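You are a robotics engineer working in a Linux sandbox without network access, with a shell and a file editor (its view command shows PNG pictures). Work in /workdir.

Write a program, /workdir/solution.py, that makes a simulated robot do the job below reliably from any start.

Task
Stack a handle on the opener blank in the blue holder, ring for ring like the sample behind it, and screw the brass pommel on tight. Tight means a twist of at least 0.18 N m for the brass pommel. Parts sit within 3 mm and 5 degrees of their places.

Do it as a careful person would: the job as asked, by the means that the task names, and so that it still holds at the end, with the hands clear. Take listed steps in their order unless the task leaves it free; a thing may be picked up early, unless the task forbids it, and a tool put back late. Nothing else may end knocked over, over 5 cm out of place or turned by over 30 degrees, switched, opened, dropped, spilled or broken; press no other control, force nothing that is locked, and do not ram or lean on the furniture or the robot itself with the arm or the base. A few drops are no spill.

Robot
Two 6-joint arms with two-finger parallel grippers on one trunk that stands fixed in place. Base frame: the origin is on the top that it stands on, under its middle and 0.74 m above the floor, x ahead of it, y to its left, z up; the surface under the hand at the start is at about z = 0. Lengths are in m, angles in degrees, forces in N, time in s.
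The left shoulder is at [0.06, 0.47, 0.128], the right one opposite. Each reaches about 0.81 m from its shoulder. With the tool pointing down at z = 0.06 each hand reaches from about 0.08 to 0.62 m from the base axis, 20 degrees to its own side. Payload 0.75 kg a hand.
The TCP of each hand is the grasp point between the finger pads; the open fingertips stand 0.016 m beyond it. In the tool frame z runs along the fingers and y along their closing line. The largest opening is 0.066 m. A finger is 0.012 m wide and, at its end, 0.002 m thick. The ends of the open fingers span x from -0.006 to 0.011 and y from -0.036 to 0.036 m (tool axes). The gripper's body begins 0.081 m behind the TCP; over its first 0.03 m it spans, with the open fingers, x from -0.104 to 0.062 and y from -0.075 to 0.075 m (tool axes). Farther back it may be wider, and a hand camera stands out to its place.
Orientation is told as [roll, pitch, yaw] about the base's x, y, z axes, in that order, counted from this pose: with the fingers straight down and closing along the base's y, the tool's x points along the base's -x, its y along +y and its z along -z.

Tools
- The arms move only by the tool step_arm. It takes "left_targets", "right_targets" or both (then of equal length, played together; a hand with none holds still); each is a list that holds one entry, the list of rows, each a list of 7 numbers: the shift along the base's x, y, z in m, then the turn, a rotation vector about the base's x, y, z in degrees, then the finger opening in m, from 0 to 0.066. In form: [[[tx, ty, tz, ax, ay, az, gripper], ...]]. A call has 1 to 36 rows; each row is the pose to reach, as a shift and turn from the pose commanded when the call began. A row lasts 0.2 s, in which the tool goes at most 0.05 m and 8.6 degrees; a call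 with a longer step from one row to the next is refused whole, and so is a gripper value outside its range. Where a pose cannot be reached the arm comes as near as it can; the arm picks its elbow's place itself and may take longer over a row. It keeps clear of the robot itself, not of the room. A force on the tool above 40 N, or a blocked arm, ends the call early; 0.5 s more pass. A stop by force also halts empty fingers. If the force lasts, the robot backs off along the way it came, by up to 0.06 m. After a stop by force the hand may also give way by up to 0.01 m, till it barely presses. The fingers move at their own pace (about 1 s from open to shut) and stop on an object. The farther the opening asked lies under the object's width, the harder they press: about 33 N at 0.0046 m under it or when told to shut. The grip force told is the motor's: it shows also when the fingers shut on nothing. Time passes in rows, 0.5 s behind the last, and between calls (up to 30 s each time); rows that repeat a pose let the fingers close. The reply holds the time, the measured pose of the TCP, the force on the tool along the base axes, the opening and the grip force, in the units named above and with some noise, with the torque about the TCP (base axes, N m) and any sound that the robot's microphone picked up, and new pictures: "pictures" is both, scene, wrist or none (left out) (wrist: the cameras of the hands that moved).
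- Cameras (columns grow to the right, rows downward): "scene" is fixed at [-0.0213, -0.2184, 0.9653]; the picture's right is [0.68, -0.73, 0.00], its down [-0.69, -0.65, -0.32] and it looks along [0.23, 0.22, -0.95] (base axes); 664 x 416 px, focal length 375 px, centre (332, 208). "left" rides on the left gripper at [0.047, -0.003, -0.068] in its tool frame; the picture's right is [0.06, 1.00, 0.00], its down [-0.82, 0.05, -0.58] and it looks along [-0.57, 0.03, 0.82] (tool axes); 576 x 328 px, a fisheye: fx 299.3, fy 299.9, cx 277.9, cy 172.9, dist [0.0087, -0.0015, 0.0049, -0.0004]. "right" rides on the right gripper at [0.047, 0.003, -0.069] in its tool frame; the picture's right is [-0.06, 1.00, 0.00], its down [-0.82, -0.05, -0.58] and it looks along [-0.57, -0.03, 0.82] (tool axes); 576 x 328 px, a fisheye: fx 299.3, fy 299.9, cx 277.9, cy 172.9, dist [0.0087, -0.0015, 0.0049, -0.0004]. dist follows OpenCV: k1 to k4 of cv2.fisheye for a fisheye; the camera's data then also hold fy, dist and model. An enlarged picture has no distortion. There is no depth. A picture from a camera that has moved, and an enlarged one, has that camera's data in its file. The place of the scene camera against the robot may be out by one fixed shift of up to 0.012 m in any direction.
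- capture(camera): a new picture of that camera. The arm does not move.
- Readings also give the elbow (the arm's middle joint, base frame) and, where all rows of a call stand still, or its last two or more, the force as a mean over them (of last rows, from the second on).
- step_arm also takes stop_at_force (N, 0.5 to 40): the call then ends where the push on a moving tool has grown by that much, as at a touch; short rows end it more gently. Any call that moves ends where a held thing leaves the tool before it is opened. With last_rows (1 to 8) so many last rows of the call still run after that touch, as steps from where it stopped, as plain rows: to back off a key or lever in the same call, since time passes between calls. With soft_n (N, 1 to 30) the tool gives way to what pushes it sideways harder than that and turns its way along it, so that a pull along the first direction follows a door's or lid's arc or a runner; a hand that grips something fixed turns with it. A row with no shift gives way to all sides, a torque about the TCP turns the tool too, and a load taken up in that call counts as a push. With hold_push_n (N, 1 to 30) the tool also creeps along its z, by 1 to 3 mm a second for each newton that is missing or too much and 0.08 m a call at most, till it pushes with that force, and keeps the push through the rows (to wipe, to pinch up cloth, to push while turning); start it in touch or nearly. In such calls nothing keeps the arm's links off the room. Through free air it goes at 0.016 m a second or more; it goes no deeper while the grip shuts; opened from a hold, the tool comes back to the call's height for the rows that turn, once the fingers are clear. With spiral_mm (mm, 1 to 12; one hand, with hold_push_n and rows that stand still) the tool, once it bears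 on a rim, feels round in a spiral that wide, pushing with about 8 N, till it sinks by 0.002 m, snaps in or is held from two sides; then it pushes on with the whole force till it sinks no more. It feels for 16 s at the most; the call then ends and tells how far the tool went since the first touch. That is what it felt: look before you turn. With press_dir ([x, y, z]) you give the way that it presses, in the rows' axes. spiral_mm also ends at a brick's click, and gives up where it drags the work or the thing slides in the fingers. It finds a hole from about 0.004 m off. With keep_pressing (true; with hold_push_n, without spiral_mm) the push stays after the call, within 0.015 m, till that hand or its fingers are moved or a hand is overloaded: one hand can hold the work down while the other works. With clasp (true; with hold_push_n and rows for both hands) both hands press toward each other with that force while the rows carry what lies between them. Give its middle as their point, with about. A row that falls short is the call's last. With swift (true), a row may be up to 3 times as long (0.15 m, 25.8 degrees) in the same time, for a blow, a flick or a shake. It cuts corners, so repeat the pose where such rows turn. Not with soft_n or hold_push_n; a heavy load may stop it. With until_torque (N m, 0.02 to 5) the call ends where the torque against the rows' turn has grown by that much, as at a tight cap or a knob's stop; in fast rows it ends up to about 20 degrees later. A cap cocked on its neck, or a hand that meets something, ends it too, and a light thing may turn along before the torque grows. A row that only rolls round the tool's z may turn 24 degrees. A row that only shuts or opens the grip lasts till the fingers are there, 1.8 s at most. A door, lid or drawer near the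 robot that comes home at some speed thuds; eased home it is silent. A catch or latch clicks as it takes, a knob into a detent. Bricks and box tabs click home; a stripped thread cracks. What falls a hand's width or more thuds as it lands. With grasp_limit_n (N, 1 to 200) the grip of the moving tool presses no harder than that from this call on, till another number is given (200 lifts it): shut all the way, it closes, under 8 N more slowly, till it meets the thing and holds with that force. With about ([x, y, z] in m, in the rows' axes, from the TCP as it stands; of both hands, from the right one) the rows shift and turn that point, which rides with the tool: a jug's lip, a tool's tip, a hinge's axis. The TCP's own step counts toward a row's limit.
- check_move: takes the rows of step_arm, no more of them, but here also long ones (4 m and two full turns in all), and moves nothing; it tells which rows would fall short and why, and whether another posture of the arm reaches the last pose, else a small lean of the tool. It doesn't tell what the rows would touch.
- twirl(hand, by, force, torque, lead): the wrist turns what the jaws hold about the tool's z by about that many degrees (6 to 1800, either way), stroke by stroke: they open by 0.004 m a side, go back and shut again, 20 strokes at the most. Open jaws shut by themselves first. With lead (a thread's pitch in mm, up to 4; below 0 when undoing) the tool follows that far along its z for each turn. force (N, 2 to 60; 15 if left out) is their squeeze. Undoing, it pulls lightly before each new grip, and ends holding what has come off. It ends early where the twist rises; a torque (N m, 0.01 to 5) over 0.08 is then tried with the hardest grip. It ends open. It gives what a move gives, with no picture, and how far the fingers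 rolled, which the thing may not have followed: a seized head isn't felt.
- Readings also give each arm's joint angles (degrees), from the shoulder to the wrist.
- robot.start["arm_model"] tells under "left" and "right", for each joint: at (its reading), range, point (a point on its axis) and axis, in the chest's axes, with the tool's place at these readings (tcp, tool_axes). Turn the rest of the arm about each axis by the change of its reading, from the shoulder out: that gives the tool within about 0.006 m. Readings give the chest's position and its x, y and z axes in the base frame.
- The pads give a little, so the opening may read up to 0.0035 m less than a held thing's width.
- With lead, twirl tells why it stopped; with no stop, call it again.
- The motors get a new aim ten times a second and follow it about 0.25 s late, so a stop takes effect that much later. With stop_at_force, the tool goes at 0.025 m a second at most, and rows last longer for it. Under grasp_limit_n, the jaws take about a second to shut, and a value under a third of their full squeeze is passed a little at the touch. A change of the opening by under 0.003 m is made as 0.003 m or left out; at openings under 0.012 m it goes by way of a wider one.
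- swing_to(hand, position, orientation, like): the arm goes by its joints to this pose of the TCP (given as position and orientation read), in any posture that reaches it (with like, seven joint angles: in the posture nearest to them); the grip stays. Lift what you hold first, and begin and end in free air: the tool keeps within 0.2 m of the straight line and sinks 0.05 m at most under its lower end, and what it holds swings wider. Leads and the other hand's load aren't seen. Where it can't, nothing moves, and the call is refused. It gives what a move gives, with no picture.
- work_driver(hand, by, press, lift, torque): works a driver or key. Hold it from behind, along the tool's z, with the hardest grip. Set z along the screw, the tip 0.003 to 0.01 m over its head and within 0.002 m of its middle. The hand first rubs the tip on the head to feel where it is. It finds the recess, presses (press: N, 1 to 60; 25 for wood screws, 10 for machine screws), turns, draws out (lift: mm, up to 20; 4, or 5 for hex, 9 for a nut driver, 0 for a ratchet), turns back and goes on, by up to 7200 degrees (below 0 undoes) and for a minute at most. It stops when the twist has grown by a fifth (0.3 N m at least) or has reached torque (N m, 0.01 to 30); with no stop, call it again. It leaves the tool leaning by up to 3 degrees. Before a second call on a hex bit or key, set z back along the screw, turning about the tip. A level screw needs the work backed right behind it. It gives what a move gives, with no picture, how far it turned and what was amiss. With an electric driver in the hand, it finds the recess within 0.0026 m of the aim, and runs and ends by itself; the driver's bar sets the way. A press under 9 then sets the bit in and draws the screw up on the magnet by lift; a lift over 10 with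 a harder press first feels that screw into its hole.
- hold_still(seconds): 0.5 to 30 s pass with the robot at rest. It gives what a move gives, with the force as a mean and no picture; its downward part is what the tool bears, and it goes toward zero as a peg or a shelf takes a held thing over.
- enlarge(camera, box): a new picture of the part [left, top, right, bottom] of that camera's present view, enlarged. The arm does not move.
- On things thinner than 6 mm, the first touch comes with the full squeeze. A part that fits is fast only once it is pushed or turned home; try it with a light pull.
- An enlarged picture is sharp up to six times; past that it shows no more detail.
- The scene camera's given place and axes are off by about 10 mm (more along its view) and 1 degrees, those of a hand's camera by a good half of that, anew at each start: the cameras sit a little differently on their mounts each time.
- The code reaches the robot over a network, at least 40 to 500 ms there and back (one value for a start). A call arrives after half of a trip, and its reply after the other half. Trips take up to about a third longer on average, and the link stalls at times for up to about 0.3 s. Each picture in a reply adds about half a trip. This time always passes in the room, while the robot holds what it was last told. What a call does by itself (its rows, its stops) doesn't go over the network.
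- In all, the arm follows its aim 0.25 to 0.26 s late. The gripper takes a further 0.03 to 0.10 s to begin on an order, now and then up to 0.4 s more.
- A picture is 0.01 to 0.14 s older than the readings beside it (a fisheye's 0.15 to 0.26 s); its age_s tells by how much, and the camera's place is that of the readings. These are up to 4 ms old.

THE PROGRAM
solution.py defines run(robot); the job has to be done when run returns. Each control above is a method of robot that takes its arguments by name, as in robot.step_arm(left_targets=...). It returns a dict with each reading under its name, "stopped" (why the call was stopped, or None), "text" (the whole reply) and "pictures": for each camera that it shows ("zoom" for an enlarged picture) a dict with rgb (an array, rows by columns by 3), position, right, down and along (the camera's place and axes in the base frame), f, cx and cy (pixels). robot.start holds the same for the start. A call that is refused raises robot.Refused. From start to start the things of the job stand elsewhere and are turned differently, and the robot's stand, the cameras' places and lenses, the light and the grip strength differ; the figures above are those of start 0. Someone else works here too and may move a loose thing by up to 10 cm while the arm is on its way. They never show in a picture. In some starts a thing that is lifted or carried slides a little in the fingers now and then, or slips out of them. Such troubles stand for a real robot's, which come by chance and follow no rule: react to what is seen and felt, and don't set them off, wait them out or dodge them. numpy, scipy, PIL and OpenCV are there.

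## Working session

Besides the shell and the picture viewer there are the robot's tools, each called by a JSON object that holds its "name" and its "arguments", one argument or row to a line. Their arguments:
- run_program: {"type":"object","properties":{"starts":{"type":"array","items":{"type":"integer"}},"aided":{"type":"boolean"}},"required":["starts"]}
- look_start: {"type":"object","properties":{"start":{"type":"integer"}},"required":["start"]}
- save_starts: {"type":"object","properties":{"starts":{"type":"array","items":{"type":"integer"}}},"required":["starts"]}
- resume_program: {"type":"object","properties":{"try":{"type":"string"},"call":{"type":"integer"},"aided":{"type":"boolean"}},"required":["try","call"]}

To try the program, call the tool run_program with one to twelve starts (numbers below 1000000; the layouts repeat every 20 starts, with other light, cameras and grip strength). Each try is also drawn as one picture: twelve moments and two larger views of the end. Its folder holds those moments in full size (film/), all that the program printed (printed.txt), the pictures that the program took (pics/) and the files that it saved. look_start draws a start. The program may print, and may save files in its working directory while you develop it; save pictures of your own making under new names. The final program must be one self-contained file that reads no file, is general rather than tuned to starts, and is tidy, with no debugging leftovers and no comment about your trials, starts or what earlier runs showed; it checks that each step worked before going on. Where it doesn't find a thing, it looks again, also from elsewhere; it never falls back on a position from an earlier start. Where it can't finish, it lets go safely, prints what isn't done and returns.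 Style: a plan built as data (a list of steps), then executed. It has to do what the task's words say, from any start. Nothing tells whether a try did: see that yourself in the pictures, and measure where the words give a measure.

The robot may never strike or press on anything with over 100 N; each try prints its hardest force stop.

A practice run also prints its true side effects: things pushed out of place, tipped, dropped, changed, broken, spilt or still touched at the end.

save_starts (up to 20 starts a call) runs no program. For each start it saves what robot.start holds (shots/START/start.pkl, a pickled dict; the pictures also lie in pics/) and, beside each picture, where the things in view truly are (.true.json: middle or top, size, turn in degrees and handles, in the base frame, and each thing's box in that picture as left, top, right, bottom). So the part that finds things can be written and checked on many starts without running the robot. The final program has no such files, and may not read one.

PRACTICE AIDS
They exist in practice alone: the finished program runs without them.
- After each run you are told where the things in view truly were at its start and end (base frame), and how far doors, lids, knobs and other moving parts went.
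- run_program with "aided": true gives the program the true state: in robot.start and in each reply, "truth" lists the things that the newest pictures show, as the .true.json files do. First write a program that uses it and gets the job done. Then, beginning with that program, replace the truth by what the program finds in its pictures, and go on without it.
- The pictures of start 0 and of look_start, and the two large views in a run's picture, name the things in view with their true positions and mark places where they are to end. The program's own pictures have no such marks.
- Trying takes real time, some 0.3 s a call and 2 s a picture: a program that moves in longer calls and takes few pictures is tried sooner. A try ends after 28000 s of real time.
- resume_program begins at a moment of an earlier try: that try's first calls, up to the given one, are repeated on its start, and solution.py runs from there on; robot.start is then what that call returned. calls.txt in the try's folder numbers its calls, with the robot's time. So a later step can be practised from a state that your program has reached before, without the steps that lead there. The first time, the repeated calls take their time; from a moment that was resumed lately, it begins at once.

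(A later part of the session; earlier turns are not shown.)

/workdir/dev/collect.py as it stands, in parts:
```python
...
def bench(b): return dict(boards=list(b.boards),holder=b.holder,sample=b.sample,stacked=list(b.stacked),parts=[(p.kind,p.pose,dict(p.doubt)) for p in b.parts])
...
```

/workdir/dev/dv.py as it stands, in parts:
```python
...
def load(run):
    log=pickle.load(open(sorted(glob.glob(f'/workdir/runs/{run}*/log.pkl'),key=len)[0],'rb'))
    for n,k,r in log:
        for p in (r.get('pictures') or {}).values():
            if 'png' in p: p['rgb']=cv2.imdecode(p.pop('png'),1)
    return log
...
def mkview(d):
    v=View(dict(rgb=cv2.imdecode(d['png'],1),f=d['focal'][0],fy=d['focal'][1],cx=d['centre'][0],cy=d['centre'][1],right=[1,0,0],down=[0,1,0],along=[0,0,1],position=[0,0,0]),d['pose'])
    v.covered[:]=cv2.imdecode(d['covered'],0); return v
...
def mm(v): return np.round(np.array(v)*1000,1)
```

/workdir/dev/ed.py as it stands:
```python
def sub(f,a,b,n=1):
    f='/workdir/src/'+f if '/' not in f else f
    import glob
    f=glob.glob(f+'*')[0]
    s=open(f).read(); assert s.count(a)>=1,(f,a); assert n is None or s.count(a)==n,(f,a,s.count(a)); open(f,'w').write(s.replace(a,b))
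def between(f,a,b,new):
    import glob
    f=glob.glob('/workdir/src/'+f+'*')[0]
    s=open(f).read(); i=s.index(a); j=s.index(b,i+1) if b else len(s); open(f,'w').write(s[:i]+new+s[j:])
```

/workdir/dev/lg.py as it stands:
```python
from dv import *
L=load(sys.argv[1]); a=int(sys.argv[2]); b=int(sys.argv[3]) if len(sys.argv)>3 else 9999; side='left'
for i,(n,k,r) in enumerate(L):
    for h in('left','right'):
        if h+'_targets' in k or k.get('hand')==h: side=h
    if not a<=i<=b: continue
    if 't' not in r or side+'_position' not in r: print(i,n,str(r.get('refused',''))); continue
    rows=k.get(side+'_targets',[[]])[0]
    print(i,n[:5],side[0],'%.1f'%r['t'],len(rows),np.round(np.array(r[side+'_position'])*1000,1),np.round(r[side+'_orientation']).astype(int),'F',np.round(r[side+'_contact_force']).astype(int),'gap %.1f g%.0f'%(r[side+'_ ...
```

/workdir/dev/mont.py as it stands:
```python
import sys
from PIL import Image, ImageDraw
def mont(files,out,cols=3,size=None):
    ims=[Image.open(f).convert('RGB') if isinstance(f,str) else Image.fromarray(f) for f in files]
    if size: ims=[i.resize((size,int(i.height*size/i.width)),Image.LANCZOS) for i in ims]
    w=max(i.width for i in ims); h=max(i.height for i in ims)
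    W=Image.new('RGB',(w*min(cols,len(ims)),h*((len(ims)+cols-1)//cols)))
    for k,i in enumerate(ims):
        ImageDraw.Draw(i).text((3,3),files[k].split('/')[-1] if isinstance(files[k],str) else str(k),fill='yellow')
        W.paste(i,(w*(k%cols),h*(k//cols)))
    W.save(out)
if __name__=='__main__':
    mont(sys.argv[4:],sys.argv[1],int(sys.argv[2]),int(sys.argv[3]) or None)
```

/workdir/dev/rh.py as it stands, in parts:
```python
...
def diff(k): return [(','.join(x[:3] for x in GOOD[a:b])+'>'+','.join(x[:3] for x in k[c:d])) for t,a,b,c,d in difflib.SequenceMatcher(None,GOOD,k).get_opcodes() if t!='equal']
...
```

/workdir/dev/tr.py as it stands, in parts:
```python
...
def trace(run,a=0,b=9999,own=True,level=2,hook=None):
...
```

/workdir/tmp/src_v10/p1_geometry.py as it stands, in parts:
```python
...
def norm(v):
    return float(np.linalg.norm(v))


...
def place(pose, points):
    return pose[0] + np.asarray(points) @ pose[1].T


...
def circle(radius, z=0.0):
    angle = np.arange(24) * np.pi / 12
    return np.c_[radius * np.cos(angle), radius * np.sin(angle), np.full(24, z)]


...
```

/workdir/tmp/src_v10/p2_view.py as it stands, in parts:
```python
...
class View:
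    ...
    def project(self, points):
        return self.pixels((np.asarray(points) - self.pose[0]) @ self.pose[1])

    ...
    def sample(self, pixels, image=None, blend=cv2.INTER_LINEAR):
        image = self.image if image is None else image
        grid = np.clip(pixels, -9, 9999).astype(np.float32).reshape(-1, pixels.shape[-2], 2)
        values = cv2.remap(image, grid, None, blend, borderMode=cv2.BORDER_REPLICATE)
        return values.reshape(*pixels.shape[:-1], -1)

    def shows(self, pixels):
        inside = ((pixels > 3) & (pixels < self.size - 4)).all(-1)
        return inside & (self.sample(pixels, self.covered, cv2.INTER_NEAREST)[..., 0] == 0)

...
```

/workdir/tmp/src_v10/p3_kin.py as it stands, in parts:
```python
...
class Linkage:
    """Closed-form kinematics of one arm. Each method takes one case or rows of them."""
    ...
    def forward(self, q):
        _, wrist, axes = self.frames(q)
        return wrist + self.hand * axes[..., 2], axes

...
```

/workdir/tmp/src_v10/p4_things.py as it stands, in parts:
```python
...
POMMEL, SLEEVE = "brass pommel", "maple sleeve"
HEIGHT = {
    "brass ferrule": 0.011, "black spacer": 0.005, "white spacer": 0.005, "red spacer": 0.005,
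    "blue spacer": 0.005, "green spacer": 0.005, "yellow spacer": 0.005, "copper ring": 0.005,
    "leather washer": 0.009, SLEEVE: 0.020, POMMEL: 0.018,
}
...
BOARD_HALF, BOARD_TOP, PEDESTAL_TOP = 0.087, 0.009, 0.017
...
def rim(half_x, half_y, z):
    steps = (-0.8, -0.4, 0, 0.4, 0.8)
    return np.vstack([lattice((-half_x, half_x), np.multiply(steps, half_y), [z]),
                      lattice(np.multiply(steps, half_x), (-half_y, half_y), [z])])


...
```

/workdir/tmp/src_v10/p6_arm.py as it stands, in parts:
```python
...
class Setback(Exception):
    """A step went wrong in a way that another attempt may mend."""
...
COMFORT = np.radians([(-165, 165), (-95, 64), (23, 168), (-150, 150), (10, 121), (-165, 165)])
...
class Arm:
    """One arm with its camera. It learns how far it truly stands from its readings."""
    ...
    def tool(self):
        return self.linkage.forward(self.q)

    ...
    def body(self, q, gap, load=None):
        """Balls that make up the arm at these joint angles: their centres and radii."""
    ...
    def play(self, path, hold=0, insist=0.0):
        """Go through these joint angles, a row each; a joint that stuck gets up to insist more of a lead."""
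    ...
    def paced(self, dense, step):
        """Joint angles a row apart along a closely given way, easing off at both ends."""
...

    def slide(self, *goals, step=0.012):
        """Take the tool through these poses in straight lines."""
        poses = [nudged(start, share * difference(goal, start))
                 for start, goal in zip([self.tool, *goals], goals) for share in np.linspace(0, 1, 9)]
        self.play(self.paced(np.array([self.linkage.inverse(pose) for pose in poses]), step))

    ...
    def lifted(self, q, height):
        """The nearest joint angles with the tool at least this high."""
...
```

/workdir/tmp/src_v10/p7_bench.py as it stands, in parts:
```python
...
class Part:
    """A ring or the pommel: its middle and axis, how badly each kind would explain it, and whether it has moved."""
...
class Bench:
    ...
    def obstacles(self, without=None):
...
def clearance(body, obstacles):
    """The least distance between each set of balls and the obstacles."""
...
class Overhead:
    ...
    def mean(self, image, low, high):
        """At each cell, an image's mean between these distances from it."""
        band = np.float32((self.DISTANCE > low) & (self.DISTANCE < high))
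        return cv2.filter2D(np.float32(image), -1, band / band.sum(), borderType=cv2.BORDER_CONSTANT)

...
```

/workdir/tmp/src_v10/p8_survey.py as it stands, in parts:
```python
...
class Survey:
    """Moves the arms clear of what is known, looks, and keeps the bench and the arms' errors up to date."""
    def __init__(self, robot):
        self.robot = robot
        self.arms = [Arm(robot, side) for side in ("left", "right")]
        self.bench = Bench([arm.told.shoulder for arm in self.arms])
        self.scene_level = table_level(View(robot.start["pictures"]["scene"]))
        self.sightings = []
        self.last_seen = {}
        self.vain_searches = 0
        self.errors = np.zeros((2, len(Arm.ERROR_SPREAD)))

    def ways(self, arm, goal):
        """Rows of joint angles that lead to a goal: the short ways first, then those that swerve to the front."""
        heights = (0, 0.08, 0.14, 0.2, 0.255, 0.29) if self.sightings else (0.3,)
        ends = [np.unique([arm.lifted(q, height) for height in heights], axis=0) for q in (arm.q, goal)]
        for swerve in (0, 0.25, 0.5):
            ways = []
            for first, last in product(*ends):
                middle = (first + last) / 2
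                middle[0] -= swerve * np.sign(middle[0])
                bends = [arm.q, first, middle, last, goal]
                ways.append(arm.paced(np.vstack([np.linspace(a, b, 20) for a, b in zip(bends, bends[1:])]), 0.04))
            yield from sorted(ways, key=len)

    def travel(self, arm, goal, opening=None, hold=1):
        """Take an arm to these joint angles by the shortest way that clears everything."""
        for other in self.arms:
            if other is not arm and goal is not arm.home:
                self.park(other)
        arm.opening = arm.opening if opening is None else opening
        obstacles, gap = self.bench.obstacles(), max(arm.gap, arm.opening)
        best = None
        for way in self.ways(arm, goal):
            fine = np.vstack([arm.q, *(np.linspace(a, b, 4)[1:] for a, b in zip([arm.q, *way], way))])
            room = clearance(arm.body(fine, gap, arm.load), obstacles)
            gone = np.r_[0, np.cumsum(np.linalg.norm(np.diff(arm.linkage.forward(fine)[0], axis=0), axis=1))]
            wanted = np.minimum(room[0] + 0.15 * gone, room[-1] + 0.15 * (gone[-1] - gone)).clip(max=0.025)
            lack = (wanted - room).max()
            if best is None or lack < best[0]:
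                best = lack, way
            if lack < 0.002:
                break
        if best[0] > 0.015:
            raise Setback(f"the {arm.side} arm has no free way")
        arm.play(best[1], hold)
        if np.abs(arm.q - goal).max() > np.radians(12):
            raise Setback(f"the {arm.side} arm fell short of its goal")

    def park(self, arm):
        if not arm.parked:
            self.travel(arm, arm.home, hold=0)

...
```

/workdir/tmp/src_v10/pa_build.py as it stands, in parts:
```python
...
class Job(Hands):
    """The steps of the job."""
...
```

```bash
cd /workdir/dev; cat dv.py; cat collect.py; cat d19.py; ls ../tmp/sets | wc -l; cat ../tmp/c.txt
```

```text
import sys,pickle,glob,json,time
sys.path.insert(0,'/workdir/dev')
from mont import mont
for f in sorted(glob.glob('/workdir/src/p*.py')): exec(compile(open(f).read(),f,'exec'))
np.set_printoptions(precision=4,suppress=True,linewidth=220)
def load(run):
    log=pickle.load(open(sorted(glob.glob(f'/workdir/runs/{run}*/log.pkl'),key=len)[0],'rb'))
    for n,k,r in log:
        for p in (r.get('pictures') or {}).values():
            if 'png' in p: p['rgb']=cv2.imdecode(p.pop('png'),1)
    return log
class End(BaseException): pass
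class Replay:
    class Refused(Exception): pass
    def __init__(s,log): s.log=log; s.start=log[0][2]; s.i=0
    def __getattr__(s,n):
        def f(**k):
            s.i+=1
            if s.i>=len(s.log) or s.log[s.i][0]!=n: raise End(f'{s.i} {n}')
            if 'refused' in s.log[s.i][2]: raise s.Refused(s.log[s.i][2]['refused'])
            return s.log[s.i][2]
        return f
def pics(log): return [(i,c,p) for i,(n,k,r) in enumerate(log) for c,p in (r.get('pictures') or {}).items()]
def start(s): return pickle.load(open(f'/workdir/shots/{s}/start.pkl','rb'))
def truth(s):
    T={}
    for f in glob.glob(f'/workdir/shots/{s}/pics/*.true.json'):
        d=json.load(open(f)); d=d if isinstance(d,list) else d.get('things',d)
        for t in d: T[(t['name'],tuple(t['centre']))]=t
    return list(T.values())
def draw(v,uv,col=(255,0,255),scale=1,im=None):
    im=cv2.resize(v.image.astype(np.uint8),None,fx=scale,fy=scale,interpolation=cv2.INTER_CUBIC) if im is None else im
    for x in uv:
        if np.abs(x).max()<5000: cv2.circle(im,tuple(int(k) for k in np.round((x+.5)*scale-.5)),1 if scale>1 else 0,col,-1)
    return im
def crop(im,uv,pad=20,size=500):
    c=(uv.min(0)+uv.max(0))/2; h=(uv.max(0)-uv.min(0)).max()/2+pad; k=size/2/h
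    M=np.array([[k,0,size/2-k*c[0]],[0,k,size/2-k*c[1]]]); return cv2.warpAffine(im,M,(size,size),flags=cv2.INTER_CUBIC),uv*k+M[:,2]
def show(v,outline,pose,size=500,pad=20,col=(255,0,255)):
    uv=v.trace(outline,pose)[1]; ins=uv[((uv>0)&(uv<v.size)).all(1)]
    im,_=crop(v.image.astype(np.uint8),ins,pad,size); c=(ins.min(0)+ins.max(0))/2; k=size/2/((ins.max(0)-ins.min(0)).max()/2+pad)
    for x in (uv-c)*k+size/2:
        if np.abs(x).max()<5000: cv2.circle(im,tuple(int(round(t)) for t in x),1,col,-1)
    return im
def fitdims(D,model,x,sig,reaches=(6,6,4,4,3,3,2,2,2)):
    """D: list of [view,pose,spread,arg]; model(x,eye,arg)->outline ; joint refinement"""
    x=np.array(x,float); x0=x.copy(); P0=[d[1] for d in D]; n=len(x)
    for reach in reaches:
        rows=[];rhs=[];W=[]
        for k,(v,pose,sp,arg) in enumerate(D):
            ol=lambda e,x=x:model(x,e,arg); off,uv,nr=v.trace(ol,pose); d,w=v.edges(uv,nr,reach)
            J=np.zeros((len(d),n+6*len(D))); g=((v.project(pose[0]+off+1e-5*np.eye(3)[:,None])-uv)*nr).sum(2).T/1e-5
            J[:,n+6*k:n+6*k+6]=np.c_[g,np.cross(off,g)]
            for i in range(n):
                for e in (1e-7,-1e-7):
                    o2=v.trace(lambda ey:model(x+np.eye(n)[i]*e,ey,arg),pose)[0]
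                    if len(o2)==len(off): J[:,i]=((o2-off)*g).sum(1)/e; break
            rows.append(J);rhs.append(d);W.append(w)
        J=np.vstack(rows);d=np.concatenate(rhs);w=np.concatenate(W)
        S=np.diag(1/np.concatenate([np.ones(n)*sig]+[dd[2] for dd in D])**2); e0=np.concatenate([x0-x]+[difference(p,dd[1]) for p,dd in zip(P0,D)]); t=np.zeros(J.shape[1])
        for _ in range(5):
            r=d-J@t; ww=w/(1+(3*r/reach)**2)**2; H=J.T@(J*ww[:,None])+S; t=np.linalg.solve(H,J.T@(ww*d)+S@e0)
        x=x+t[:n]
        for k,dd in enumerate(D): dd[1]=nudged(dd[1],t[n+6*k:n+6*k+6])
    print('dims',x*1000,'\n  sd',np.sqrt(np.diag(np.linalg.inv(H)))[:n]*1000,'med',np.median(np.abs(r[w>0])))
    return x
def mkview(d):
    v=View(dict(rgb=cv2.imdecode(d['png'],1),f=d['focal'][0],fy=d['focal'][1],cx=d['centre'][0],cy=d['centre'][1],right=[1,0,0],down=[0,1,0],along=[0,0,1],position=[0,0,0]),d['pose'])
    v.covered[:]=cv2.imdecode(d['covered'],0); return v
def mkbench(d):
    b=Bench([np.array([.06,.47,.128]),np.array([.06,-.47,.128])]); b.boards=list(d['boards']); b.holder=d['holder']; b.sample=d['sample']; b.stacked=list(d['stacked']); b.parts=[Part(k,p,dict(x)) for k,p,x in d['parts']]; return b
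def cases(name,runs='*'):
    for f in sorted(glob.glob(f'/workdir/tmp/sets/{runs}.pkl')):
        for d in pickle.load(open(f,'rb')):
            if d['name']==name: yield d
def mm(v): return np.round(np.array(v)*1000,1)
"""collect.py RUN... : store the inputs of the perception calls in tmp/sets/RUN.pkl"""
from tr import *
import copy,os
os.makedirs('/workdir/tmp/sets',exist_ok=True)
def slim(v): return dict(png=cv2.imencode('.png',v.image.astype(np.uint8))[1],focal=v.focal,centre=v.centre,pose=v.pose,covered=cv2.imencode('.png',v.covered)[1])
def bench(b): return dict(boards=list(b.boards),holder=b.holder,sample=b.sample,stacked=list(b.stacked),parts=[(p.kind,p.pose,dict(p.doubt)) for p in b.parts])
for run in sys.argv[1:]:
    D=[]
    def hook(M,P):
        last={}
        wrap(M.Arm,'look',lambda r,s,arm,*x:last.update(v=slim(r),i=M.R.i))
        def rec(name,**k): D.append(dict(name=name,run=run,i=M.R.i,**k)); return D[-1]
        f0=M.Job.inspect
        def insp(J,arm,part):
            d=dict(kind=part.kind,pose=part.pose,level=arm.level,bench=bench(J.bench),drift=arm.drift,out=None)
            try: r=f0(J,arm,part); d['out']=(shifted(r.pose,arm.drift)); return r
            finally: rec('inspect',view=last['v'],**d)
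        M.Job.inspect=insp
        f1=M.Job.measure_tip
        def tip(J,arm,v):
            d=dict(view=slim(v),tip=J.rod_end(arm),bench=bench(J.bench),side=arm.side,first=arm.rod_drift is None,level=arm.level,out=None)
            try: f1(J,arm,v); d['out']=J.rod_end(arm)
            finally: rec('tip',**d)
        M.Job.measure_tip=tip
        f2=M.Job.measure_load
        def ld(J,arm,v,**k):
            d=dict(view=slim(v),kind=arm.load.kind,pose=arm.load.pose,tool=arm.tool,level=arm.level,out=None)
            try: f2(J,arm,v,**k); d['out']=arm.load.pose
            finally: rec('load',**d)
        M.Job.measure_load=ld
        wrap(M.Job,'note_parts',None,lambda J,arm,v,pt,sought=None:rec('note',view=slim(v),point=pt,sought=sought,level=arm.level,bench=bench(J.bench)))
        wrap(M,'tops_stack',lambda r,s,v,level,kind,top,*x:rec('tops',view=slim(v),level=level,kind=kind,top=top if isinstance(top,np.ndarray) else top.holder[0]+top.stack_top*UP+(x[0] if x else 0),out=r,stacked=list(M.job.bench.stacked),holder=M.job.bench.holder,side=not x and not isinstance(top,np.ndarray) or isinstance(top,np.ndarray) and norm(v.pose[0]-top)>.17))
        wrap(M,'read_handle',lambda r,s,v,pose,*x:rec('handle',view=slim(v),pose=pose,out=r))
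        if hasattr(M.Job,'find_pommel'): wrap(M.Job,'find_pommel',lambda r,s,J,arm:rec('pommel',view=last['v'],pose=s,out=J.pommel,level=arm.level),lambda J,arm:J.pommel)
    with contextlib.redirect_stdout(io.StringIO()): trace(run,9999,9999,level=0,hook=hook)
    pickle.dump(D,open(f'/workdir/tmp/sets/{run}.pkl','wb')); print(run,len(D))
"""wood and table colours per camera"""
from dv import *
import os
out=[]
for run in sorted(os.path.basename(os.path.dirname(f)) for f in glob.glob('/workdir/runs/0[23]*/log.pkl')):
    if run[:3] not in('026','028','029','030','031','032','034'): continue
    L=pickle.load(open(f'/workdir/runs/{run}/log.pkl','rb'))[:32]; side=None; rows={}
    for i,(n,k,r) in enumerate(L):
        for c,p in (r.get('pictures') or {}).items():
            cam=k.get('camera',c)
            if n=='enlarge' and k['box'][2]-k['box'][0]<300: continue
            if n=='start' and c=='scene': continue
            im=cv2.imdecode(p['png'],1).astype(np.float32)[::2,::2]; t=tone_of(im,0)
            g=(np.abs(t[...,0]-130)<50)&(t[...,1]>.08); tb=np.median(im[g],axis=0); lv=np.log(tb.max()+4)
            w=(np.abs(t[...,0]-30)<20)&(t[...,1]>.08)&(t[...,1]<.5)&(t[...,2]-lv>.35)
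            if n=='start': rows.setdefault(cam,[]).append((tb,None))
            else:
                n_,lab,st,_=cv2.connectedComponentsWithStats(np.uint8(w)); 
                H,W=w.shape; best=[j for j in range(1,n_) if st[j,0]>0 and st[j,1]>0 and st[j,0]+st[j,2]<W and st[j,1]+st[j,3]<H and st[j,4]>(300 if cam=='scene' else 3000)]
                rows.setdefault(cam,[]).append((tb,np.median(im[lab==max(best,key=lambda j:st[j,4])],axis=0) if best else None))
    out.append((run,rows))
pickle.dump(out,open('/workdir/tmp/casts.pkl','wb'))
for run,rows in out:
    s=run[4:]
    for cam in('left','right','scene'):
        R=rows.get(cam,[]); W=[(tb,w) for tb,w in R if w is not None]
        if W:
            tb,w=W[0]; s+=' | %s t0 %s t %s w %s'%(cam[0],np.round(R[0][0][[0,2]]/R[0][0][1],2),np.round(tb[[0,2]]/tb[1],2),tone_of(w,np.log(tb.max()+4)).round(2))
    print(s.replace('  ',' '))
31
```

```bash
cd /workdir/dev; export OMP_NUM_THREADS=1; cat > w2.py <<'E'
"""store the states at travel calls of a run"""
from tr import *
import os
os.makedirs('/workdir/tmp/travels',exist_ok=True)
for run in sys.argv[1:]:
    D=[]
    def hook(M,P):
        f=M.Job.travel
        def tv(J,arm,goal,opening=None,hold=1):
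            for other in J.arms:
                if other is not arm and goal is not arm.home: J.park(other)
            d=dict(run=run,i=M.R.i,side=arm.side,q=arm.q.copy(),goal=goal.copy(),gap=max(arm.gap,arm.opening if opening is None else opening),load=arm.load and (arm.load.kind,arm.load.pose),obst=J.bench.obstacles(),link={k:getattr(arm.linkage,k) for k in('shoulder','upper','fore','hand','bend','offsets')},sighted=bool(J.sightings),home=arm.home,ok=False)
            D.append(d); f(J,arm,goal,opening,hold); d['ok']=True
        M.Job.travel=tv
    with contextlib.redirect_stdout(io.StringIO()): trace(run,9999,9999,level=0,hook=hook)
    pickle.dump(D,open(f'/workdir/tmp/travels/{run}.pkl','wb')); print(run,len(D),[d['i'] for d in D if not d['ok']][:6])
E
time python w2.py 034_start41; ls ../runs/034_start41
```

```text
034_start41 92 [160, 303, 303, 303, 303, 303]
calls.txt
film
film.png
log.pkl
pics
printed.txt
solution.py
real	0m26.243s
user	0m24.353s
sys	0m0.284s
```

```bash
cd /workdir/dev; export OMP_NUM_THREADS=1; cat > w3.py <<'E'
from dv import *
def mkarm(d):
    a=Arm.__new__(Arm); a.side=d['side']; a.linkage=a.told=Linkage(**d['link']); a.q=d['q']; a.home=d['home']; a.gap=a.opening=d['gap']; a.load=d['load'] and Part(*d['load']); return a
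def mksurvey(d):
    s=Survey.__new__(Survey); s.sightings=[1]*d['sighted']; return s
def lack_of(arm,way,d):
    fine = np.vstack([arm.q, *(np.linspace(a, b, 4)[1:] for a, b in zip([arm.q, *way], way))])
    room = clearance(arm.body(fine, d['gap'], arm.load), d['obst'])
    gone = np.r_[0, np.cumsum(np.linalg.norm(np.diff(arm.linkage.forward(fine)[0], axis=0), axis=1))]
    wanted = np.minimum(room[0] + 0.15 * gone, room[-1] + 0.15 * (gone[-1] - gone)).clip(max=0.025)
    k=(wanted-room).argmax()
    return (wanted - room).max(),fine,room,k
if __name__=='__main__':
    D=pickle.load(open('/workdir/tmp/travels/034_start41.pkl','rb'))
    seen=set()
    for d in D:
        if d['ok'] or d['i'] in seen: continue
        seen.add(d['i']); arm=mkarm(d); s=mksurvey(d)
        print(d['i'],d['side'],'q',np.degrees(d['q']).round(),'goal',np.degrees(d['goal']).round(),mm(arm.tool[0]),arm.tool[1][:,2].round(2),mm(arm.linkage.forward(d['goal'])[0]),arm.linkage.forward(d['goal'])[1][:,2].round(2))
        print(d['obst'][d['obst'][:,-1]>.1].round(3))
        R=sorted(((lack_of(arm,w,d),len(w)) for w in s.ways(arm,d['goal'])),key=lambda r:r[0][0])
        for (l,fine,room,k),n in R[:4]:
            o=[clearance(arm.body(fine[k],d['gap']),ob[None])[0] for ob in d['obst']]
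            b=arm.body(fine[k],d['gap']); ob=d['obst'][np.argmin(o)]
            j=np.argmin([clearance((b[0][:,[i]],b[1][[i]]),ob[None])[0] for i in range(len(b[1]))])
            print('  lack',mm(l),'n',n,'k',k,len(fine),'room0',mm(room[0]),'room',mm(room[k]),'at',mm(arm.linkage.forward(fine[k])[0]),'ob',ob.round(3),'ball',j,len(b[1]),mm(b[0][0,j]))
E
python w3.py
```

```text
160 right q [ 72. -15.  93.  -3. 102. -55.] goal [138.  23.  71. -27. 105. 128.] [ 147.7 -212.6  296.5] [-0. -0. -1.] [-187.9 -137.9  191.9] [ 0.49  0.07 -0.87]
[[ 0.     0.     0.     0.     0.     0.05   0.11 ]
 [-0.125  0.     0.     0.122  0.     0.028  0.19 ]
 [-0.155  0.     0.     0.122  0.     0.028  0.26 ]
 [-0.18   0.     0.     0.122  0.     0.028  1.   ]
 [ 0.06   0.47   0.     0.     0.     0.075  0.16 ]
 [ 0.06  -0.47   0.     0.     0.     0.075  0.16 ]
 [ 0.093  0.051  0.     0.     0.     0.014  0.125]
 [ 0.093  0.051  0.     0.     0.     0.004  0.192]
 [ 0.305 -0.076  0.     0.     0.     0.022  0.203]
 [ 0.337 -0.077 -0.01   0.004  0.04   0.     0.225]
 [ 1.575 -0.089 -0.01   1.     2.     0.     2.   ]]
  lack 40.1 n 25 k 49 76 room0 100.0 room -15.1 at [ -23.  -100.1  274.3] ob [-0.18   0.     0.     0.122  0.     0.028  1.   ] ball 88 108 [-77.5 -36.9 353.8]
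  lack 40.8 n 24 k 50 73 room0 100.0 room -15.8 at [ -26.3 -100.5  233.3] ob [-0.18   0.     0.     0.122  0.     0.028  1.   ] ball 88 108 [-79.4 -36.2 313. ]
  lack 41.1 n 24 k 50 73 room0 100.0 room -16.1 at [ -22.6 -100.3  228.2] ob [-0.18   0.     0.     0.122  0.     0.028  1.   ] ball 88 108 [-75.6 -35.9 307.8]
  lack 44.4 n 24 k 47 73 room0 100.0 room -19.4 at [ -57.8 -115.5  238.2] ob [-0.18   0.     0.     0.122  0.     0.028  1.   ] ball 98 108 [-40.5 -36.6 382.2]
303 right q [ 75.  50.  48.  -3. 102.   2.] goal [  0. -24.  98.   0. 106.   0.] [192.1   6.   45.3] [-0.1  -0.34 -0.94] [ 280.6 -461.5  308.7] [-0.    0.06 -1.  ]
[[ 0.     0.     0.     0.     0.     0.05   0.11 ]
 [-0.125  0.     0.     0.122  0.     0.028  0.19 ]
 [-0.155  0.     0.     0.122  0.     0.028  0.26 ]
 [-0.18   0.     0.     0.122  0.     0.028  1.   ]
 [ 0.06   0.47   0.     0.     0.     0.075  0.16 ]
 [ 0.06  -0.47   0.     0.     0.     0.075  0.16 ]
 [ 0.093  0.051  0.     0.     0.     0.014  0.183]
 [ 0.093  0.051  0.     0.     0.     0.004  0.192]
 [ 0.305 -0.076  0.     0.     0.     0.022  0.203]
 [ 0.337 -0.077 -0.01   0.004  0.04   0.     0.225]
 [ 1.575 -0.089 -0.01   1.     2.     0.     2.   ]]
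  lack 36.4 n 19 k 18 58 room0 13.2 room -11.4 at [269.4 -71.2 191.4] ob [ 0.305 -0.076  0.     0.     0.     0.022  0.203] ball 13 108 [296.1 -82.4 188.4]
  lack 43.0 n 20 k 18 61 room0 13.2 room -18.0 at [279.4 -68.3 180.5] ob [ 0.305 -0.076  0.     0.     0.     0.022  0.203] ball 13 108 [305.9 -80.  177.5]
  lack 45.4 n 18 k 14 55 room0 13.2 room -20.4 at [281.5 -59.9 147.6] ob [ 0.305 -0.076  0.     0.     0.     0.022  0.203] ball 15 108 [304.6 -77.8 146.7]
  lack 45.6 n 22 k 18 67 room0 13.2 room -20.6 at [282.8 -64.5 172.3] ob [ 0.305 -0.076  0.     0.     0.     0.022  0.203] ball 7 108 [304.6 -77.7 162.1]
```

View /workdir/runs/034_start41/film.png

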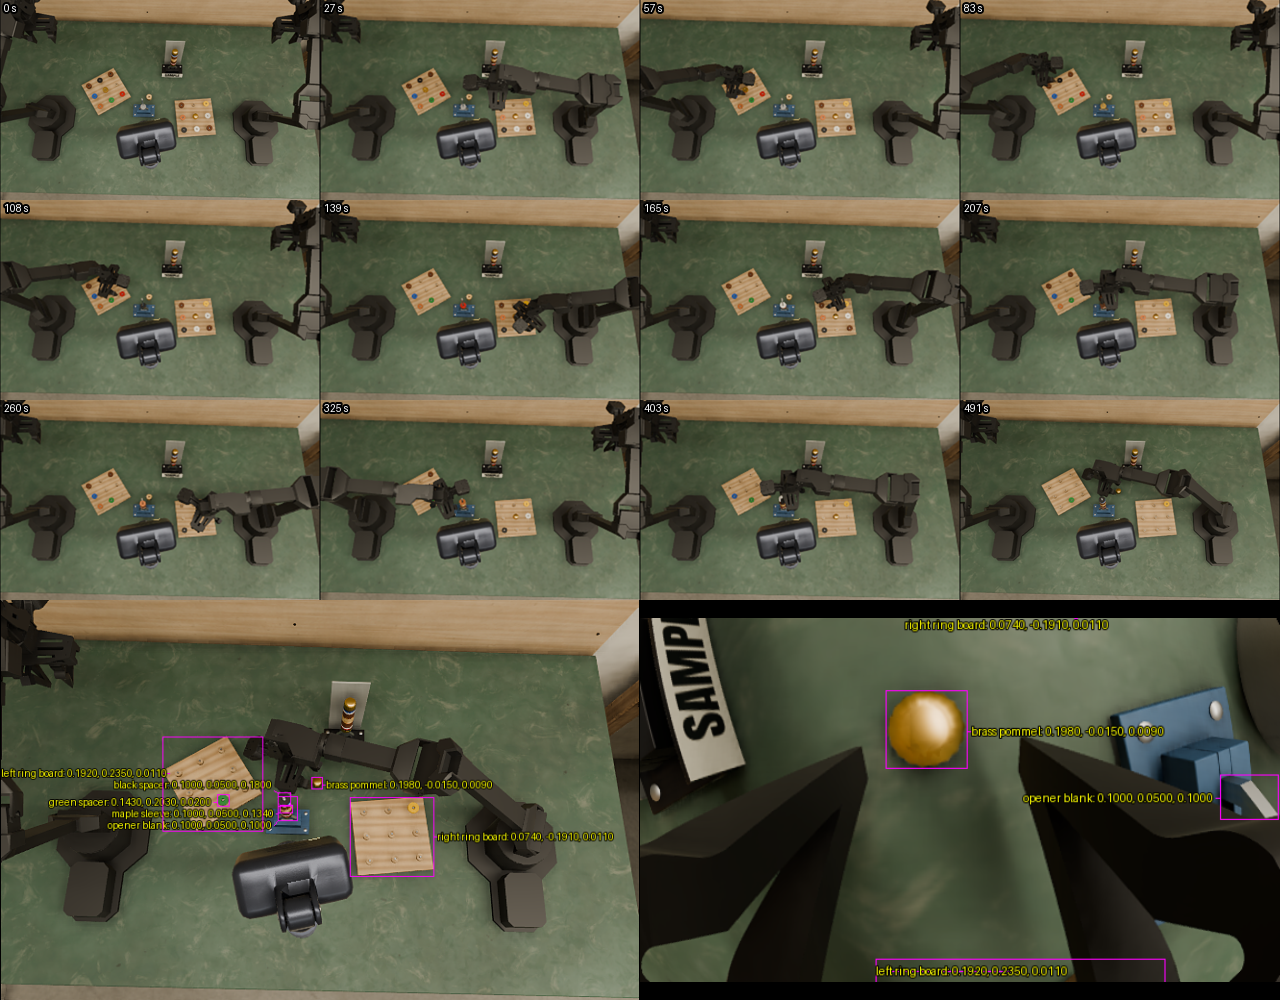

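```bash
cd /workdir/dev; export OMP_NUM_THREADS=1; cp -r ../src ../tmp/src_v10b; cat > e.py <<'E'
from ed import *
between('p8','    def ways(self, arm, goal):','    def park(self, arm):','''    def ways(self, arm, goal):
        """The joint angles at the bends of plain ways to a goal: the short ones first, then those that swerve."""
        heights = (0, 0.08, 0.14, 0.2, 0.255, 0.29) if self.sightings else (0.3,)
        ends = [np.unique([arm.lifted(q, height) for height in heights], axis=0) for q in (arm.q, goal)]
        for swerve in (0, 0.25, 0.5):
            ways = [np.array([arm.q, first, (first + last) / 2, last, goal]) for first, last in product(*ends)]
            for bends in ways:
                bends[2, 0] -= swerve * np.sign(bends[2, 0])
            yield from sorted(ways, key=lambda bends: len(arm.along(bends)))

    def route(self, arm, goal):
        """The bends of a way that clears everything: the first plain one that does, or else the best, bent further."""
        obstacles, gap = self.bench.obstacles(), max(arm.gap, arm.opening)

        def lack(bends):
            rows = np.vstack([arm.q, arm.along(bends)])
            fine = np.vstack([arm.q, *(np.linspace(a, b, 4)[1:] for a, b in zip(rows, rows[1:]))])
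            room = clearance(arm.body(fine, gap, arm.load), obstacles)
            gone = np.r_[0, np.cumsum(np.linalg.norm(np.diff(arm.linkage.forward(fine)[0], axis=0), axis=1))]
            wanted = np.minimum(room[0] + 0.15 * gone, room[-1] + 0.15 * (gone[-1] - gone)).clip(max=0.025)
            return (wanted - room).max()

        tried, random = [], np.random.default_rng(self.detours)
        for bends in self.ways(arm, goal):
            tried.append((lack(bends), bends))
            if tried[-1][0] < 0.002:
                return bends
        least, best = min(tried, key=lambda pair: pair[0])
        self.detours += 1
        for _ in range(400):
            if least < 0.005:
                break
            bends, k = best.copy(), random.integers(1, 4)
            bends[k] = random.normal(bends[k], random.uniform(0.05, 0.35)).clip(*COMFORT.T)
            least, best = min((least, best), (lack(bends), bends), key=lambda pair: pair[0])
        if least > 0.015:
            raise Setback(f"the {arm.side} arm has no free way")
        return best

    def travel(self, arm, goal, opening=None, hold=1):
        """Take an arm to these joint angles, with the other one out of its way."""
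        for other in self.arms:
            if other is not arm and goal is not arm.home:
                self.park(other)
        arm.opening = arm.opening if opening is None else opening
        arm.play(arm.along(self.route(arm, goal)), hold)
        if np.abs(arm.q - goal).max() > np.radians(12):
            raise Setback(f"the {arm.side} arm fell short of its goal")

''')
sub('p8','        self.vain_searches = 0\n','        self.vain_searches = self.detours = 0\n')
sub('p6','''    def slide(self, *goals, step=0.012):''','''    def along(self, bends):
        """Rows that turn the joints evenly from one set of angles to the next."""
        return self.paced(np.vstack([np.linspace(a, b, 20) for a, b in zip(bends, bends[1:])]), 0.04)

    def slide(self, *goals, step=0.012):''')
E
python e.py; cat > w4.py <<'E'
from w3 import *
class B:
    def __init__(s,o): s.o=o
    def obstacles(s): return s.o
for f in sorted(glob.glob('/workdir/tmp/travels/*.pkl')):
    seen=set()
    for d in pickle.load(open(f,'rb')):
        if (d['i'],d['side']) in seen: continue
        seen.add((d['i'],d['side']))
        for seed in range(3 if not d['ok'] else 1):
            arm=mkarm(d); s=mksurvey(d); s.bench=B(d['obst']); s.detours=seed; t=time.process_time()
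            try: b=s.route(arm,d['goal']); l,fine,room,k=lack_of(arm,arm.along(b),d); r='lack %.1f rows %d minroom %.0f'%(l*1000,len(fine)//3,room.min()*1000)+' '+str(np.degrees(b[1:4]).round().tolist())
            except Setback as e: r=str(e)
            if s.detours>seed: print(d['run'],d['i'],d['ok'],'%.1fs'%(time.process_time()-t),r)
E
python w4.py; cat ../tmp/c.txt
```

```text
034_start41 160 False 0.1s lack -0.1 rows 36 minroom 25 [[84.0, -14.0, 83.0, -16.0, 96.0, -52.0], [90.0, 4.0, 75.0, -16.0, 109.0, 34.0], [165.0, 0.0, 82.0, -1.0, 121.0, 135.0]]
034_start41 160 False 0.0s lack -0.9 rows 24 minroom 26 [[72.0, -15.0, 93.0, -3.0, 102.0, -55.0], [97.0, -21.0, 93.0, -8.0, 99.0, 45.0], [138.0, 23.0, 57.0, -29.0, 117.0, 123.0]]
034_start41 160 False 0.1s lack -11.1 rows 33 minroom 36 [[64.0, -11.0, 125.0, -17.0, 83.0, -65.0], [106.0, -18.0, 89.0, -4.0, 93.0, 35.0], [134.0, 4.0, 72.0, -20.0, 114.0, 129.0]]
034_start41 298 True 0.6s lack 0.0 rows 23 minroom 14 [[73.0, 6.0, 91.0, -5.0, 108.0, 11.0], [67.0, 23.0, 65.0, -3.0, 112.0, 1.0], [68.0, 14.0, 53.0, 5.0, 89.0, -5.0]]
034_start41 303 False 0.3s lack 0.0 rows 37 minroom 13 [[69.0, 27.0, 32.0, -24.0, 102.0, 14.0], [48.0, 7.0, 72.0, -3.0, 120.0, 9.0], [13.0, -51.0, 105.0, 15.0, 68.0, -5.0]]
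034_start41 303 False 0.1s lack 1.1 rows 19 minroom 13 [[73.0, 40.0, 40.0, -3.0, 114.0, 9.0], [44.0, -15.0, 87.0, 7.0, 100.0, 12.0], [0.0, -24.0, 98.0, 0.0, 106.0, 0.0]]
034_start41 303 False 0.2s lack 0.0 rows 25 minroom 13 [[64.0, 43.0, 23.0, 13.0, 117.0, 6.0], [53.0, -12.0, 83.0, 11.0, 94.0, 3.0], [14.0, -31.0, 114.0, 15.0, 104.0, 19.0]]
```

```bash
cd /workdir/dev; export OMP_NUM_THREADS=1; cat pv.py; python lg.py 034_start43 0 30 | cut -c1-170; python d19.py
```

```text
"""pv.py RUN:i,j,k ... : raw pictures by call number"""
from dv import *
ims=[]
for arg in sys.argv[1:]:
    run,idx=arg.split(':'); L=load(run)
    for i in map(int,idx.split(',')):
        for c,p in (L[i][2].get('pictures') or {}).items():
            im=p['rgb'].copy(); cv2.putText(im,f'{run[4:]} {i}',(5,25),0,.8,(255,0,255),2); ims.append(im)
mont(ims,'/workdir/tmp/m.png',4 if len(ims)>6 else 3,450 if len(ims)>6 else 560)
0 start l 0.0 0 [298.5 189.9 271.1] [0 0 0] F [ 1 -1  0] gap 66.0 g0  []
1 swing l 1.5 0 [298.2 190.3 271.2] [0 0 0] F [ 2 -1  1] gap 66.0 g0  []
2 swing r 2.5 0 [279.2 -80.  303.7] [-1  0  0] F [2 3 2] gap 66.0 g0  []
3 step_ l 5.2 10 [277.7 467.4 307.1] [0 0 0] F [ 5 -1  5] gap 66.0 g0  []
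4 step_ r 8.5 13 [ 281.3 -469.4  307.9] [0 0 0] F [6 0 5] gap 66.0 g0  []
5 capture 
6 step_ l 13.3 18 [242.9 261.4 284. ] [  0   0 -97] F [ 5 -5  4] gap 66.0 g0  []
7 enlarge 
8 step_ l 17.5 10 [246.   63.1 259.7] [  2 -11 -66] F [-3  7 -4] gap 66.0 g0  []
9 enlarge 
10 step_ l 20.5 9 [149.4 154.4 198.8] [  0  -3 -31] F [ 2 -7  1] gap 66.0 g0  []
11 enlarge 
12 step_ l 24.9 12 [279.3 469.2 308.9] [0 0 0] F [ 1 -1 -4] gap 66.0 g0  []
13 step_ r 27.8 11 [ 172.8 -270.1  275.3] [0 0 4] F [0 0 4] gap 66.0 g0  []
14 enlarge 
15 step_ r 30.9 10 [ 176.3 -351.5  310.8] [ 0  0 40] F [ 0  1 -4] gap 66.0 g0  []
16 enlarge 
17 step_ r 35.0 15 [ 297.7 -399.   274.8] [ 0  0 99] F [-5  0 -4] gap 66.0 g0  []
18 enlarge 
19 step_ r 40.0 20 [ 171.2 -269.3  275.1] [0 0 5] F [4 5 2] gap 66.0 g0  []
20 enlarge 
21 step_ r 43.3 10 [ 175.7 -351.2  310.7] [ 0  0 40] F [ 1  1 -3] gap 66.0 g0  []
22 enlarge 
23 step_ r 47.4 15 [ 296.8 -398.7  275.3] [ 0  0 99] F [-6 -1 -5] gap 66.0 g0  []
24 enlarge 
25 step_ r 52.5 20 [ 170.4 -270.   274.5] [0 0 5] F [4 5 4] gap 66.0 g0  []
26 enlarge 
27 step_ r 55.6 10 [ 176.4 -350.1  310.7] [ 0  0 39] F [ 1  1 -5] gap 66.0 g0  []
28 enlarge 
29 step_ r 59.7 15 [ 296.8 -399.7  275. ] [  0   0 100] F [-6  0 -4] gap 66.0 g0  []
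30 enlarge 
start20 | l t0 [0.85 0.8 ] t [0.85 0.82] w [31.2  0.28 0.54] | r t0 [0.86 0.8 ] t [0.85 0.79] w [31.94 0.35 0.52] | s t0 [0.84 0.82] t [0.84 0.82] w [30.41 0.3  0.65]
start24 | l t0 [0.8 0.74] t [0.82 0.78] w [35.  0.34 0.55] | r t0 [0.85 0.72] t [0.84 0.76] w [31.76 0.37 0.66] | s t0 [0.85 0.71] t [0.85 0.71] w [33.7  0.44 0.87]
start27 | l t0 [0.82 0.79] t [0.84 0.85] w [32.31 0.26 0.54] | r t0 [0.83 0.8 ] t [0.81 0.79] w [32.65 0.36 0.64] | s t0 [0.82 0.82] t [0.82 0.82] w [32.07 0.34 0.66]
start34 | l t0 [0.9 0.74] t [0.91 0.77] w [29.12 0.3  0.59] | r t0 [0.89 0.76] t [0.9 0.76] w [30.7  0.38 0.57] | s t0 [0.88 0.78] t [0.88 0.78] w [30.  0.3  0.59]
start22 | l t0 [0.78 0.85] t [0.81 0.9 ] w [36.  0.19 0.47] | r t0 [0.86 0.8 ] t [0.84 0.8 ] w [30.86 0.38 0.6 ] | s t0 [0.82 0.84] t [0.82 0.84] w [31.49 0.3  0.62]
start25 | l t0 [0.87 0.77] t [0.87 0.8 ] w [31.07 0.31 0.55] | r t0 [0.89 0.79] t [0.89 0.79] w [30.  0.38 0.59] | s t0 [0.84 0.81] t [0.84 0.81] w [30.49 0.32 0.65]
start26 | l t0 [0.83 0.83] t [0.86 0.88] w [29.36 0.25 0.52] | r t0 [0.85 0.87] t [0.83 0.86] w [29.43 0.33 0.58] | s t0 [0.84 0.85] t [0.84 0.85] w [27.86 0.32 0.69]
start28 | l t0 [0.82 0.84] t [0.85 0.91] w [33.33 0.18 0.4 ] | r t0 [0.84 0.86] t [0.83 0.84] w [31.07 0.29 0.5 ] | s t0 [0.83 0.84] t [0.83 0.84] w [32.94 0.26 0.52]
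start29 | l t0 [0.75 0.85] t [0.77 0.88] w [37.5  0.21 0.52] | r t0 [0.81 0.87] t [0.8 0.86] w [30.61 0.3  0.52] | s t0 [0.81 0.86] t [0.81 0.86] w [32.73 0.32 0.57]
start30 | l t0 [0.85 0.92] t [0.85 0.92] w [30.  0.24 0.4 ] | r t0 [0.8 0.94] t [0.81 0.94] w [33.1  0.15 0.42] | s t0 [0.8 0.87] t [0.8 0.87] w [28.8  0.26 0.54]
start31 | l t0 [0.83 0.81] t [0.83 0.82] w [33.19 0.24 0.5 ] | r t0 [0.88 0.78] t [0.9 0.81] w [28.8  0.31 0.49] | s t0 [0.84 0.8 ] t [0.84 0.8 ] w [31.74 0.33 0.54]
start32 | l t0 [0.83 0.78] t [0.85 0.81] w [33.44 0.3  0.53] | r t0 [0.82 0.83] t [0.82 0.83] w [33.82 0.3  0.5 ] | s t0 [0.82 0.82] t [0.82 0.82] w [33.46 0.29 0.6 ]
start33 | l t0 [0.83 0.85] t [0.85 0.9 ] w [30.91 0.17 0.42] | r t0 [0.85 0.85] t [0.84 0.84] w [31.25 0.27 0.48] | s t0 [0.85 0.81] t [0.85 0.81] w [29.52 0.31 0.64]
start35 | l t0 [0.85 0.86] t [0.88 0.91] w [26.25 0.22 0.47] | r t0 [0.82 0.87] t [0.82 0.86] w [30.  0.25 0.52] | s t0 [0.86 0.84] t [0.86 0.84] w [27.1  0.3  0.61]
start50 | l t0 [0.94 0.86] t [0.88 0.81] w [30.  0.3  0.48] | r t0 [0.9 0.85] t [0.91 0.86] w [30.  0.26 0.44] | s t0 [0.9 0.8] t [0.9 0.8] w [29.  0.33 0.56]
start51 | l t0 [0.85 0.8 ] t [0.87 0.84] w [29.49 0.29 0.6 ] | r t0 [0.8 0.84] t [0.8 0.86] w [34.47 0.25 0.49] | s t0 [0.85 0.82] t [0.85 0.82] w [30.79 0.31 0.51]
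start36 | l t0 [0.77 0.77] t [0.8 0.81] w [40.  0.22 0.55] | r t0 [0.82 0.8 ] t [0.82 0.8 ] w [33.46 0.33 0.52] | s t0 [0.85 0.79] t [0.85 0.79] w [32.88 0.37 0.55]
start53 | l t0 [0.86 0.79] t [0.9 0.84] w [29.41 0.3  0.52] | r t0 [0.85 0.76] t [0.84 0.76] w [33.7  0.39 0.59] | s t0 [0.8 0.79] t [0.8 0.79] w [33.33 0.34 0.72]
start55 | l t0 [0.85 0.79] t [0.89 0.86] w [32.31 0.22 0.41] | r t0 [0.89 0.82] t [0.87 0.81] w [28.52 0.32 0.53] | s t0 [0.83 0.81] t [0.83 0.81] w [36.  0.23 0.49]
start70 | l t0 [0.88 0.93] t [0.83 0.9 ] w [28.3  0.25 0.58] | r t0 [0.87 0.93] t [0.85 0.93] w [27.5  0.25 0.52] | s t0 [0.79 0.92] t [0.79 0.92] w [30.  0.25 0.6 ]
start37 | l t0 [0.8 0.8] t [0.8 0.81] w [33.6  0.29 0.61] | r t0 [0.8 0.8] t [0.79 0.79] w [34.58 0.34 0.55] | s t0 [0.78 0.82] t [0.78 0.82] w [35.74 0.29 0.66]
start38 | l t0 [0.89 0.79] t [0.91 0.85] w [26.4  0.28 0.55] | r t0 [0.87 0.8 ] t [0.85 0.8 ] w [31.48 0.36 0.56] | s t0 [0.86 0.83] t [0.86 0.83] w [28.  0.29 0.62]
start39 | l t0 [0.85 0.79] t [0.88 0.85] w [32.  0.28 0.52] | r t0 [0.89 0.79] t [0.88 0.77] w [29.55 0.39 0.63] | s t0 [0.84 0.81] t [0.84 0.81] w [32.  0.32 0.65]
start49 | l t0 [0.82 0.78] t [0.85 0.81] w [31.53 0.34 0.65] | r t0 [0.83 0.79] t [0.84 0.8 ] w [32.17 0.38 0.58] | s t0 [0.87 0.8 ] t [0.87 0.8 ] w [29.54 0.34 0.71]
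start52 | l t0 [0.89 0.7 ] t [0.89 0.7 ] w [28.57 0.33 0.66] | r t0 [0.88 0.78] t [0.88 0.78] w [33.21 0.3  0.45] | s t0 [0.88 0.73] t [0.88 0.73] w [30.81 0.34 0.71]
start40 | l t0 [0.76 0.83] t [0.77 0.85] w [35.45 0.27 0.57] | r t0 [0.82 0.83] t [0.83 0.83] w [32.4  0.29 0.61] | s t0 [0.8 0.81] t [0.8 0.81] w [34.29 0.28 0.57]
start41 | l t0 [0.87 0.7 ] t [0.88 0.71] w [32.57 0.36 0.71] | r t0 [0.87 0.73] t [0.87 0.73] w [32.31 0.38 0.66] | s t0 [0.85 0.75] t [0.85 0.75] w [34.15 0.34 0.58]
start42 | l t0 [0.86 0.74] t [0.89 0.79] w [32.73 0.32 0.55] | r t0 [0.89 0.74] t [0.87 0.73] w [31.06 0.42 0.66] | s t0 [0.86 0.75] t [0.86 0.75] w [31.88 0.37 0.69]
start43 | l t0 [0.84 0.78] t [0.9 0.86] w [31.3  0.23 0.42] | r t0 [0.76 0.88] t [0.78 0.91] w [36.92 0.13 0.4 ] | s t0 [0.84 0.84] t [0.84 0.84] w [30.  0.23 0.49]
start44 | l t0 [0.86 0.75] t [0.88 0.77] w [32.2  0.35 0.59] | r t0 [0.85 0.78] t [0.85 0.79] w [32.9  0.37 0.6 ] | s t0 [0.88 0.77] t [0.88 0.77] w [29.57 0.36 0.7 ]
start45 | l t0 [0.8 0.85] t [0.81 0.87] w [31.58 0.22 0.55] | r t0 [0.81 0.86] t [0.82 0.87] w [31.3  0.27 0.53] | s t0 [0.83 0.85] t [0.83 0.85] w [30.  0.34 0.66]
start46 | l t0 [0.91 0.75] t [0.91 0.76] w [26.18 0.28 0.59] | r t0 [0.89 0.84] t [0.87 0.81] w [30.  0.25 0.42] | s t0 [0.89 0.83] t [0.89 0.83] w [26.4  0.23 0.51]
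start47 | l t0 [0.89 0.7 ] t [0.89 0.7 ] w [29.14 0.36 0.64] | r t0 [0.88 0.73] t [0.88 0.73] w [31.34 0.34 0.65] | s t0 [0.74 0.8 ] t [0.74 0.8 ] w [45.41 0.24 0.55]
start48 | l t0 [0.89 0.72] t [0.9 0.73] w [29.49 0.33 0.66] | r t0 [0.88 0.72] t [0.88 0.72] w [31.2  0.4  0.61] | s t0 [0.89 0.75] t [0.89 0.75] w [29.13 0.37 0.66]
start54 | l t0 [0.86 0.73] t [0.89 0.8 ] w [30.61 0.32 0.57] | r t0 [0.86 0.77] t [0.85 0.75] w [32.9  0.4  0.61] | s t0 [0.84 0.77] t [0.84 0.77] w [33.68 0.33 0.64]
start58 | l t0 [0.78 0.78] t [0.82 0.85] w [35.74 0.26 0.55] | r t0 [0.81 0.82] t [0.78 0.79] w [34.62 0.38 0.58] | s t0 [0.8 0.82] t [0.8 0.82] w [35.29 0.31 0.59]
start71 | l t0 [0.83 0.83] t [0.85 0.84] w [30.61 0.23 0.5 ] | r t0 [0.88 0.85] t [0.88 0.85] w [28.8  0.26 0.43] | s t0 [0.79 0.88] t [0.79 0.88] w [39.38 0.17 0.39]
```

```bash
cd /workdir/dev; export OMP_NUM_THREADS=1; cat ../tmp/c.txt; ls ../tmp/sets; cat > d20.py <<'E'
"""raw colours of table, wood, holder and faces per run and camera"""
from dv import *
import os
out={}
for f in sorted(glob.glob('/workdir/tmp/sets/*.pkl')):
    run=os.path.basename(f)[:-4]; L=pickle.load(open(f'/workdir/runs/{run}/log.pkl','rb'))
    R={c:dict(start=cv2.imdecode(p['png'],1)[::2,::2],faces=[],wood=[],holder=[],wide=[]) for c,p in L[0][2]['pictures'].items()}
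    for d in pickle.load(open(f,'rb')):
        if d['name'] not in('inspect','note'): continue
        cam=L[d['i']][1].get('camera'); v=mkview(d['view'])
        def col(pose,pts):
            px=v.project(place(pose,pts)); s=v.shows(px)
            return np.median(v.sample(px)[s],axis=0) if s.mean()>.6 else None
        if d['name']=='inspect' and d['out'] is not None and d['out'][1][2,2]>.99:
            z=HEIGHT[d['kind']]*(.35 if d['kind']==POMMEL else .5)
            c=col(d['out'],np.vstack([circle(r,z) for r in(.0065,.0085,.0105)]))
            if c is not None: R[cam]['faces'].append((d['kind'],c,d['level']))
        if d['name']=='note':
            R[cam]['wide'].append(v.image[::6,::6].astype(np.uint8))
            for b in d['bench']['boards']:
                c=col(b,rim(.08,.08,BOARD_TOP))
                if c is not None: R[cam]['wood'].append(('wood',c,d['level']))
            c=col(d['bench']['holder'],rim(.024,.044,.008))
    out[run]=R
pickle.dump(out,open('/workdir/tmp/cols.pkl','wb'))
E
time python d20.py
```

```text
018_start1.pkl
018_start3.pkl
026_start20.pkl
026_start24.pkl
026_start27.pkl
026_start34.pkl
027_start2.pkl
027_start5.pkl
028_start22.pkl
028_start25.pkl
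028_start26.pkl
028_start28.pkl
029_start29.pkl
029_start31.pkl
029_start32.pkl
030_start33.pkl
030_start35.pkl
030_start50.pkl
030_start51.pkl
031_start36.pkl
031_start53.pkl
031_start55.pkl
031_start70.pkl
032_start37.pkl
032_start38.pkl
032_start39.pkl
032_start49.pkl
032_start52.pkl
034_start42.pkl
034_start44.pkl
034_start45.pkl
034_start46.pkl
034_start47.pkl
034_start48.pkl
034_start54.pkl
034_start58.pkl
real	0m15.616s
user	0m12.258s
sys	0m1.228s
```

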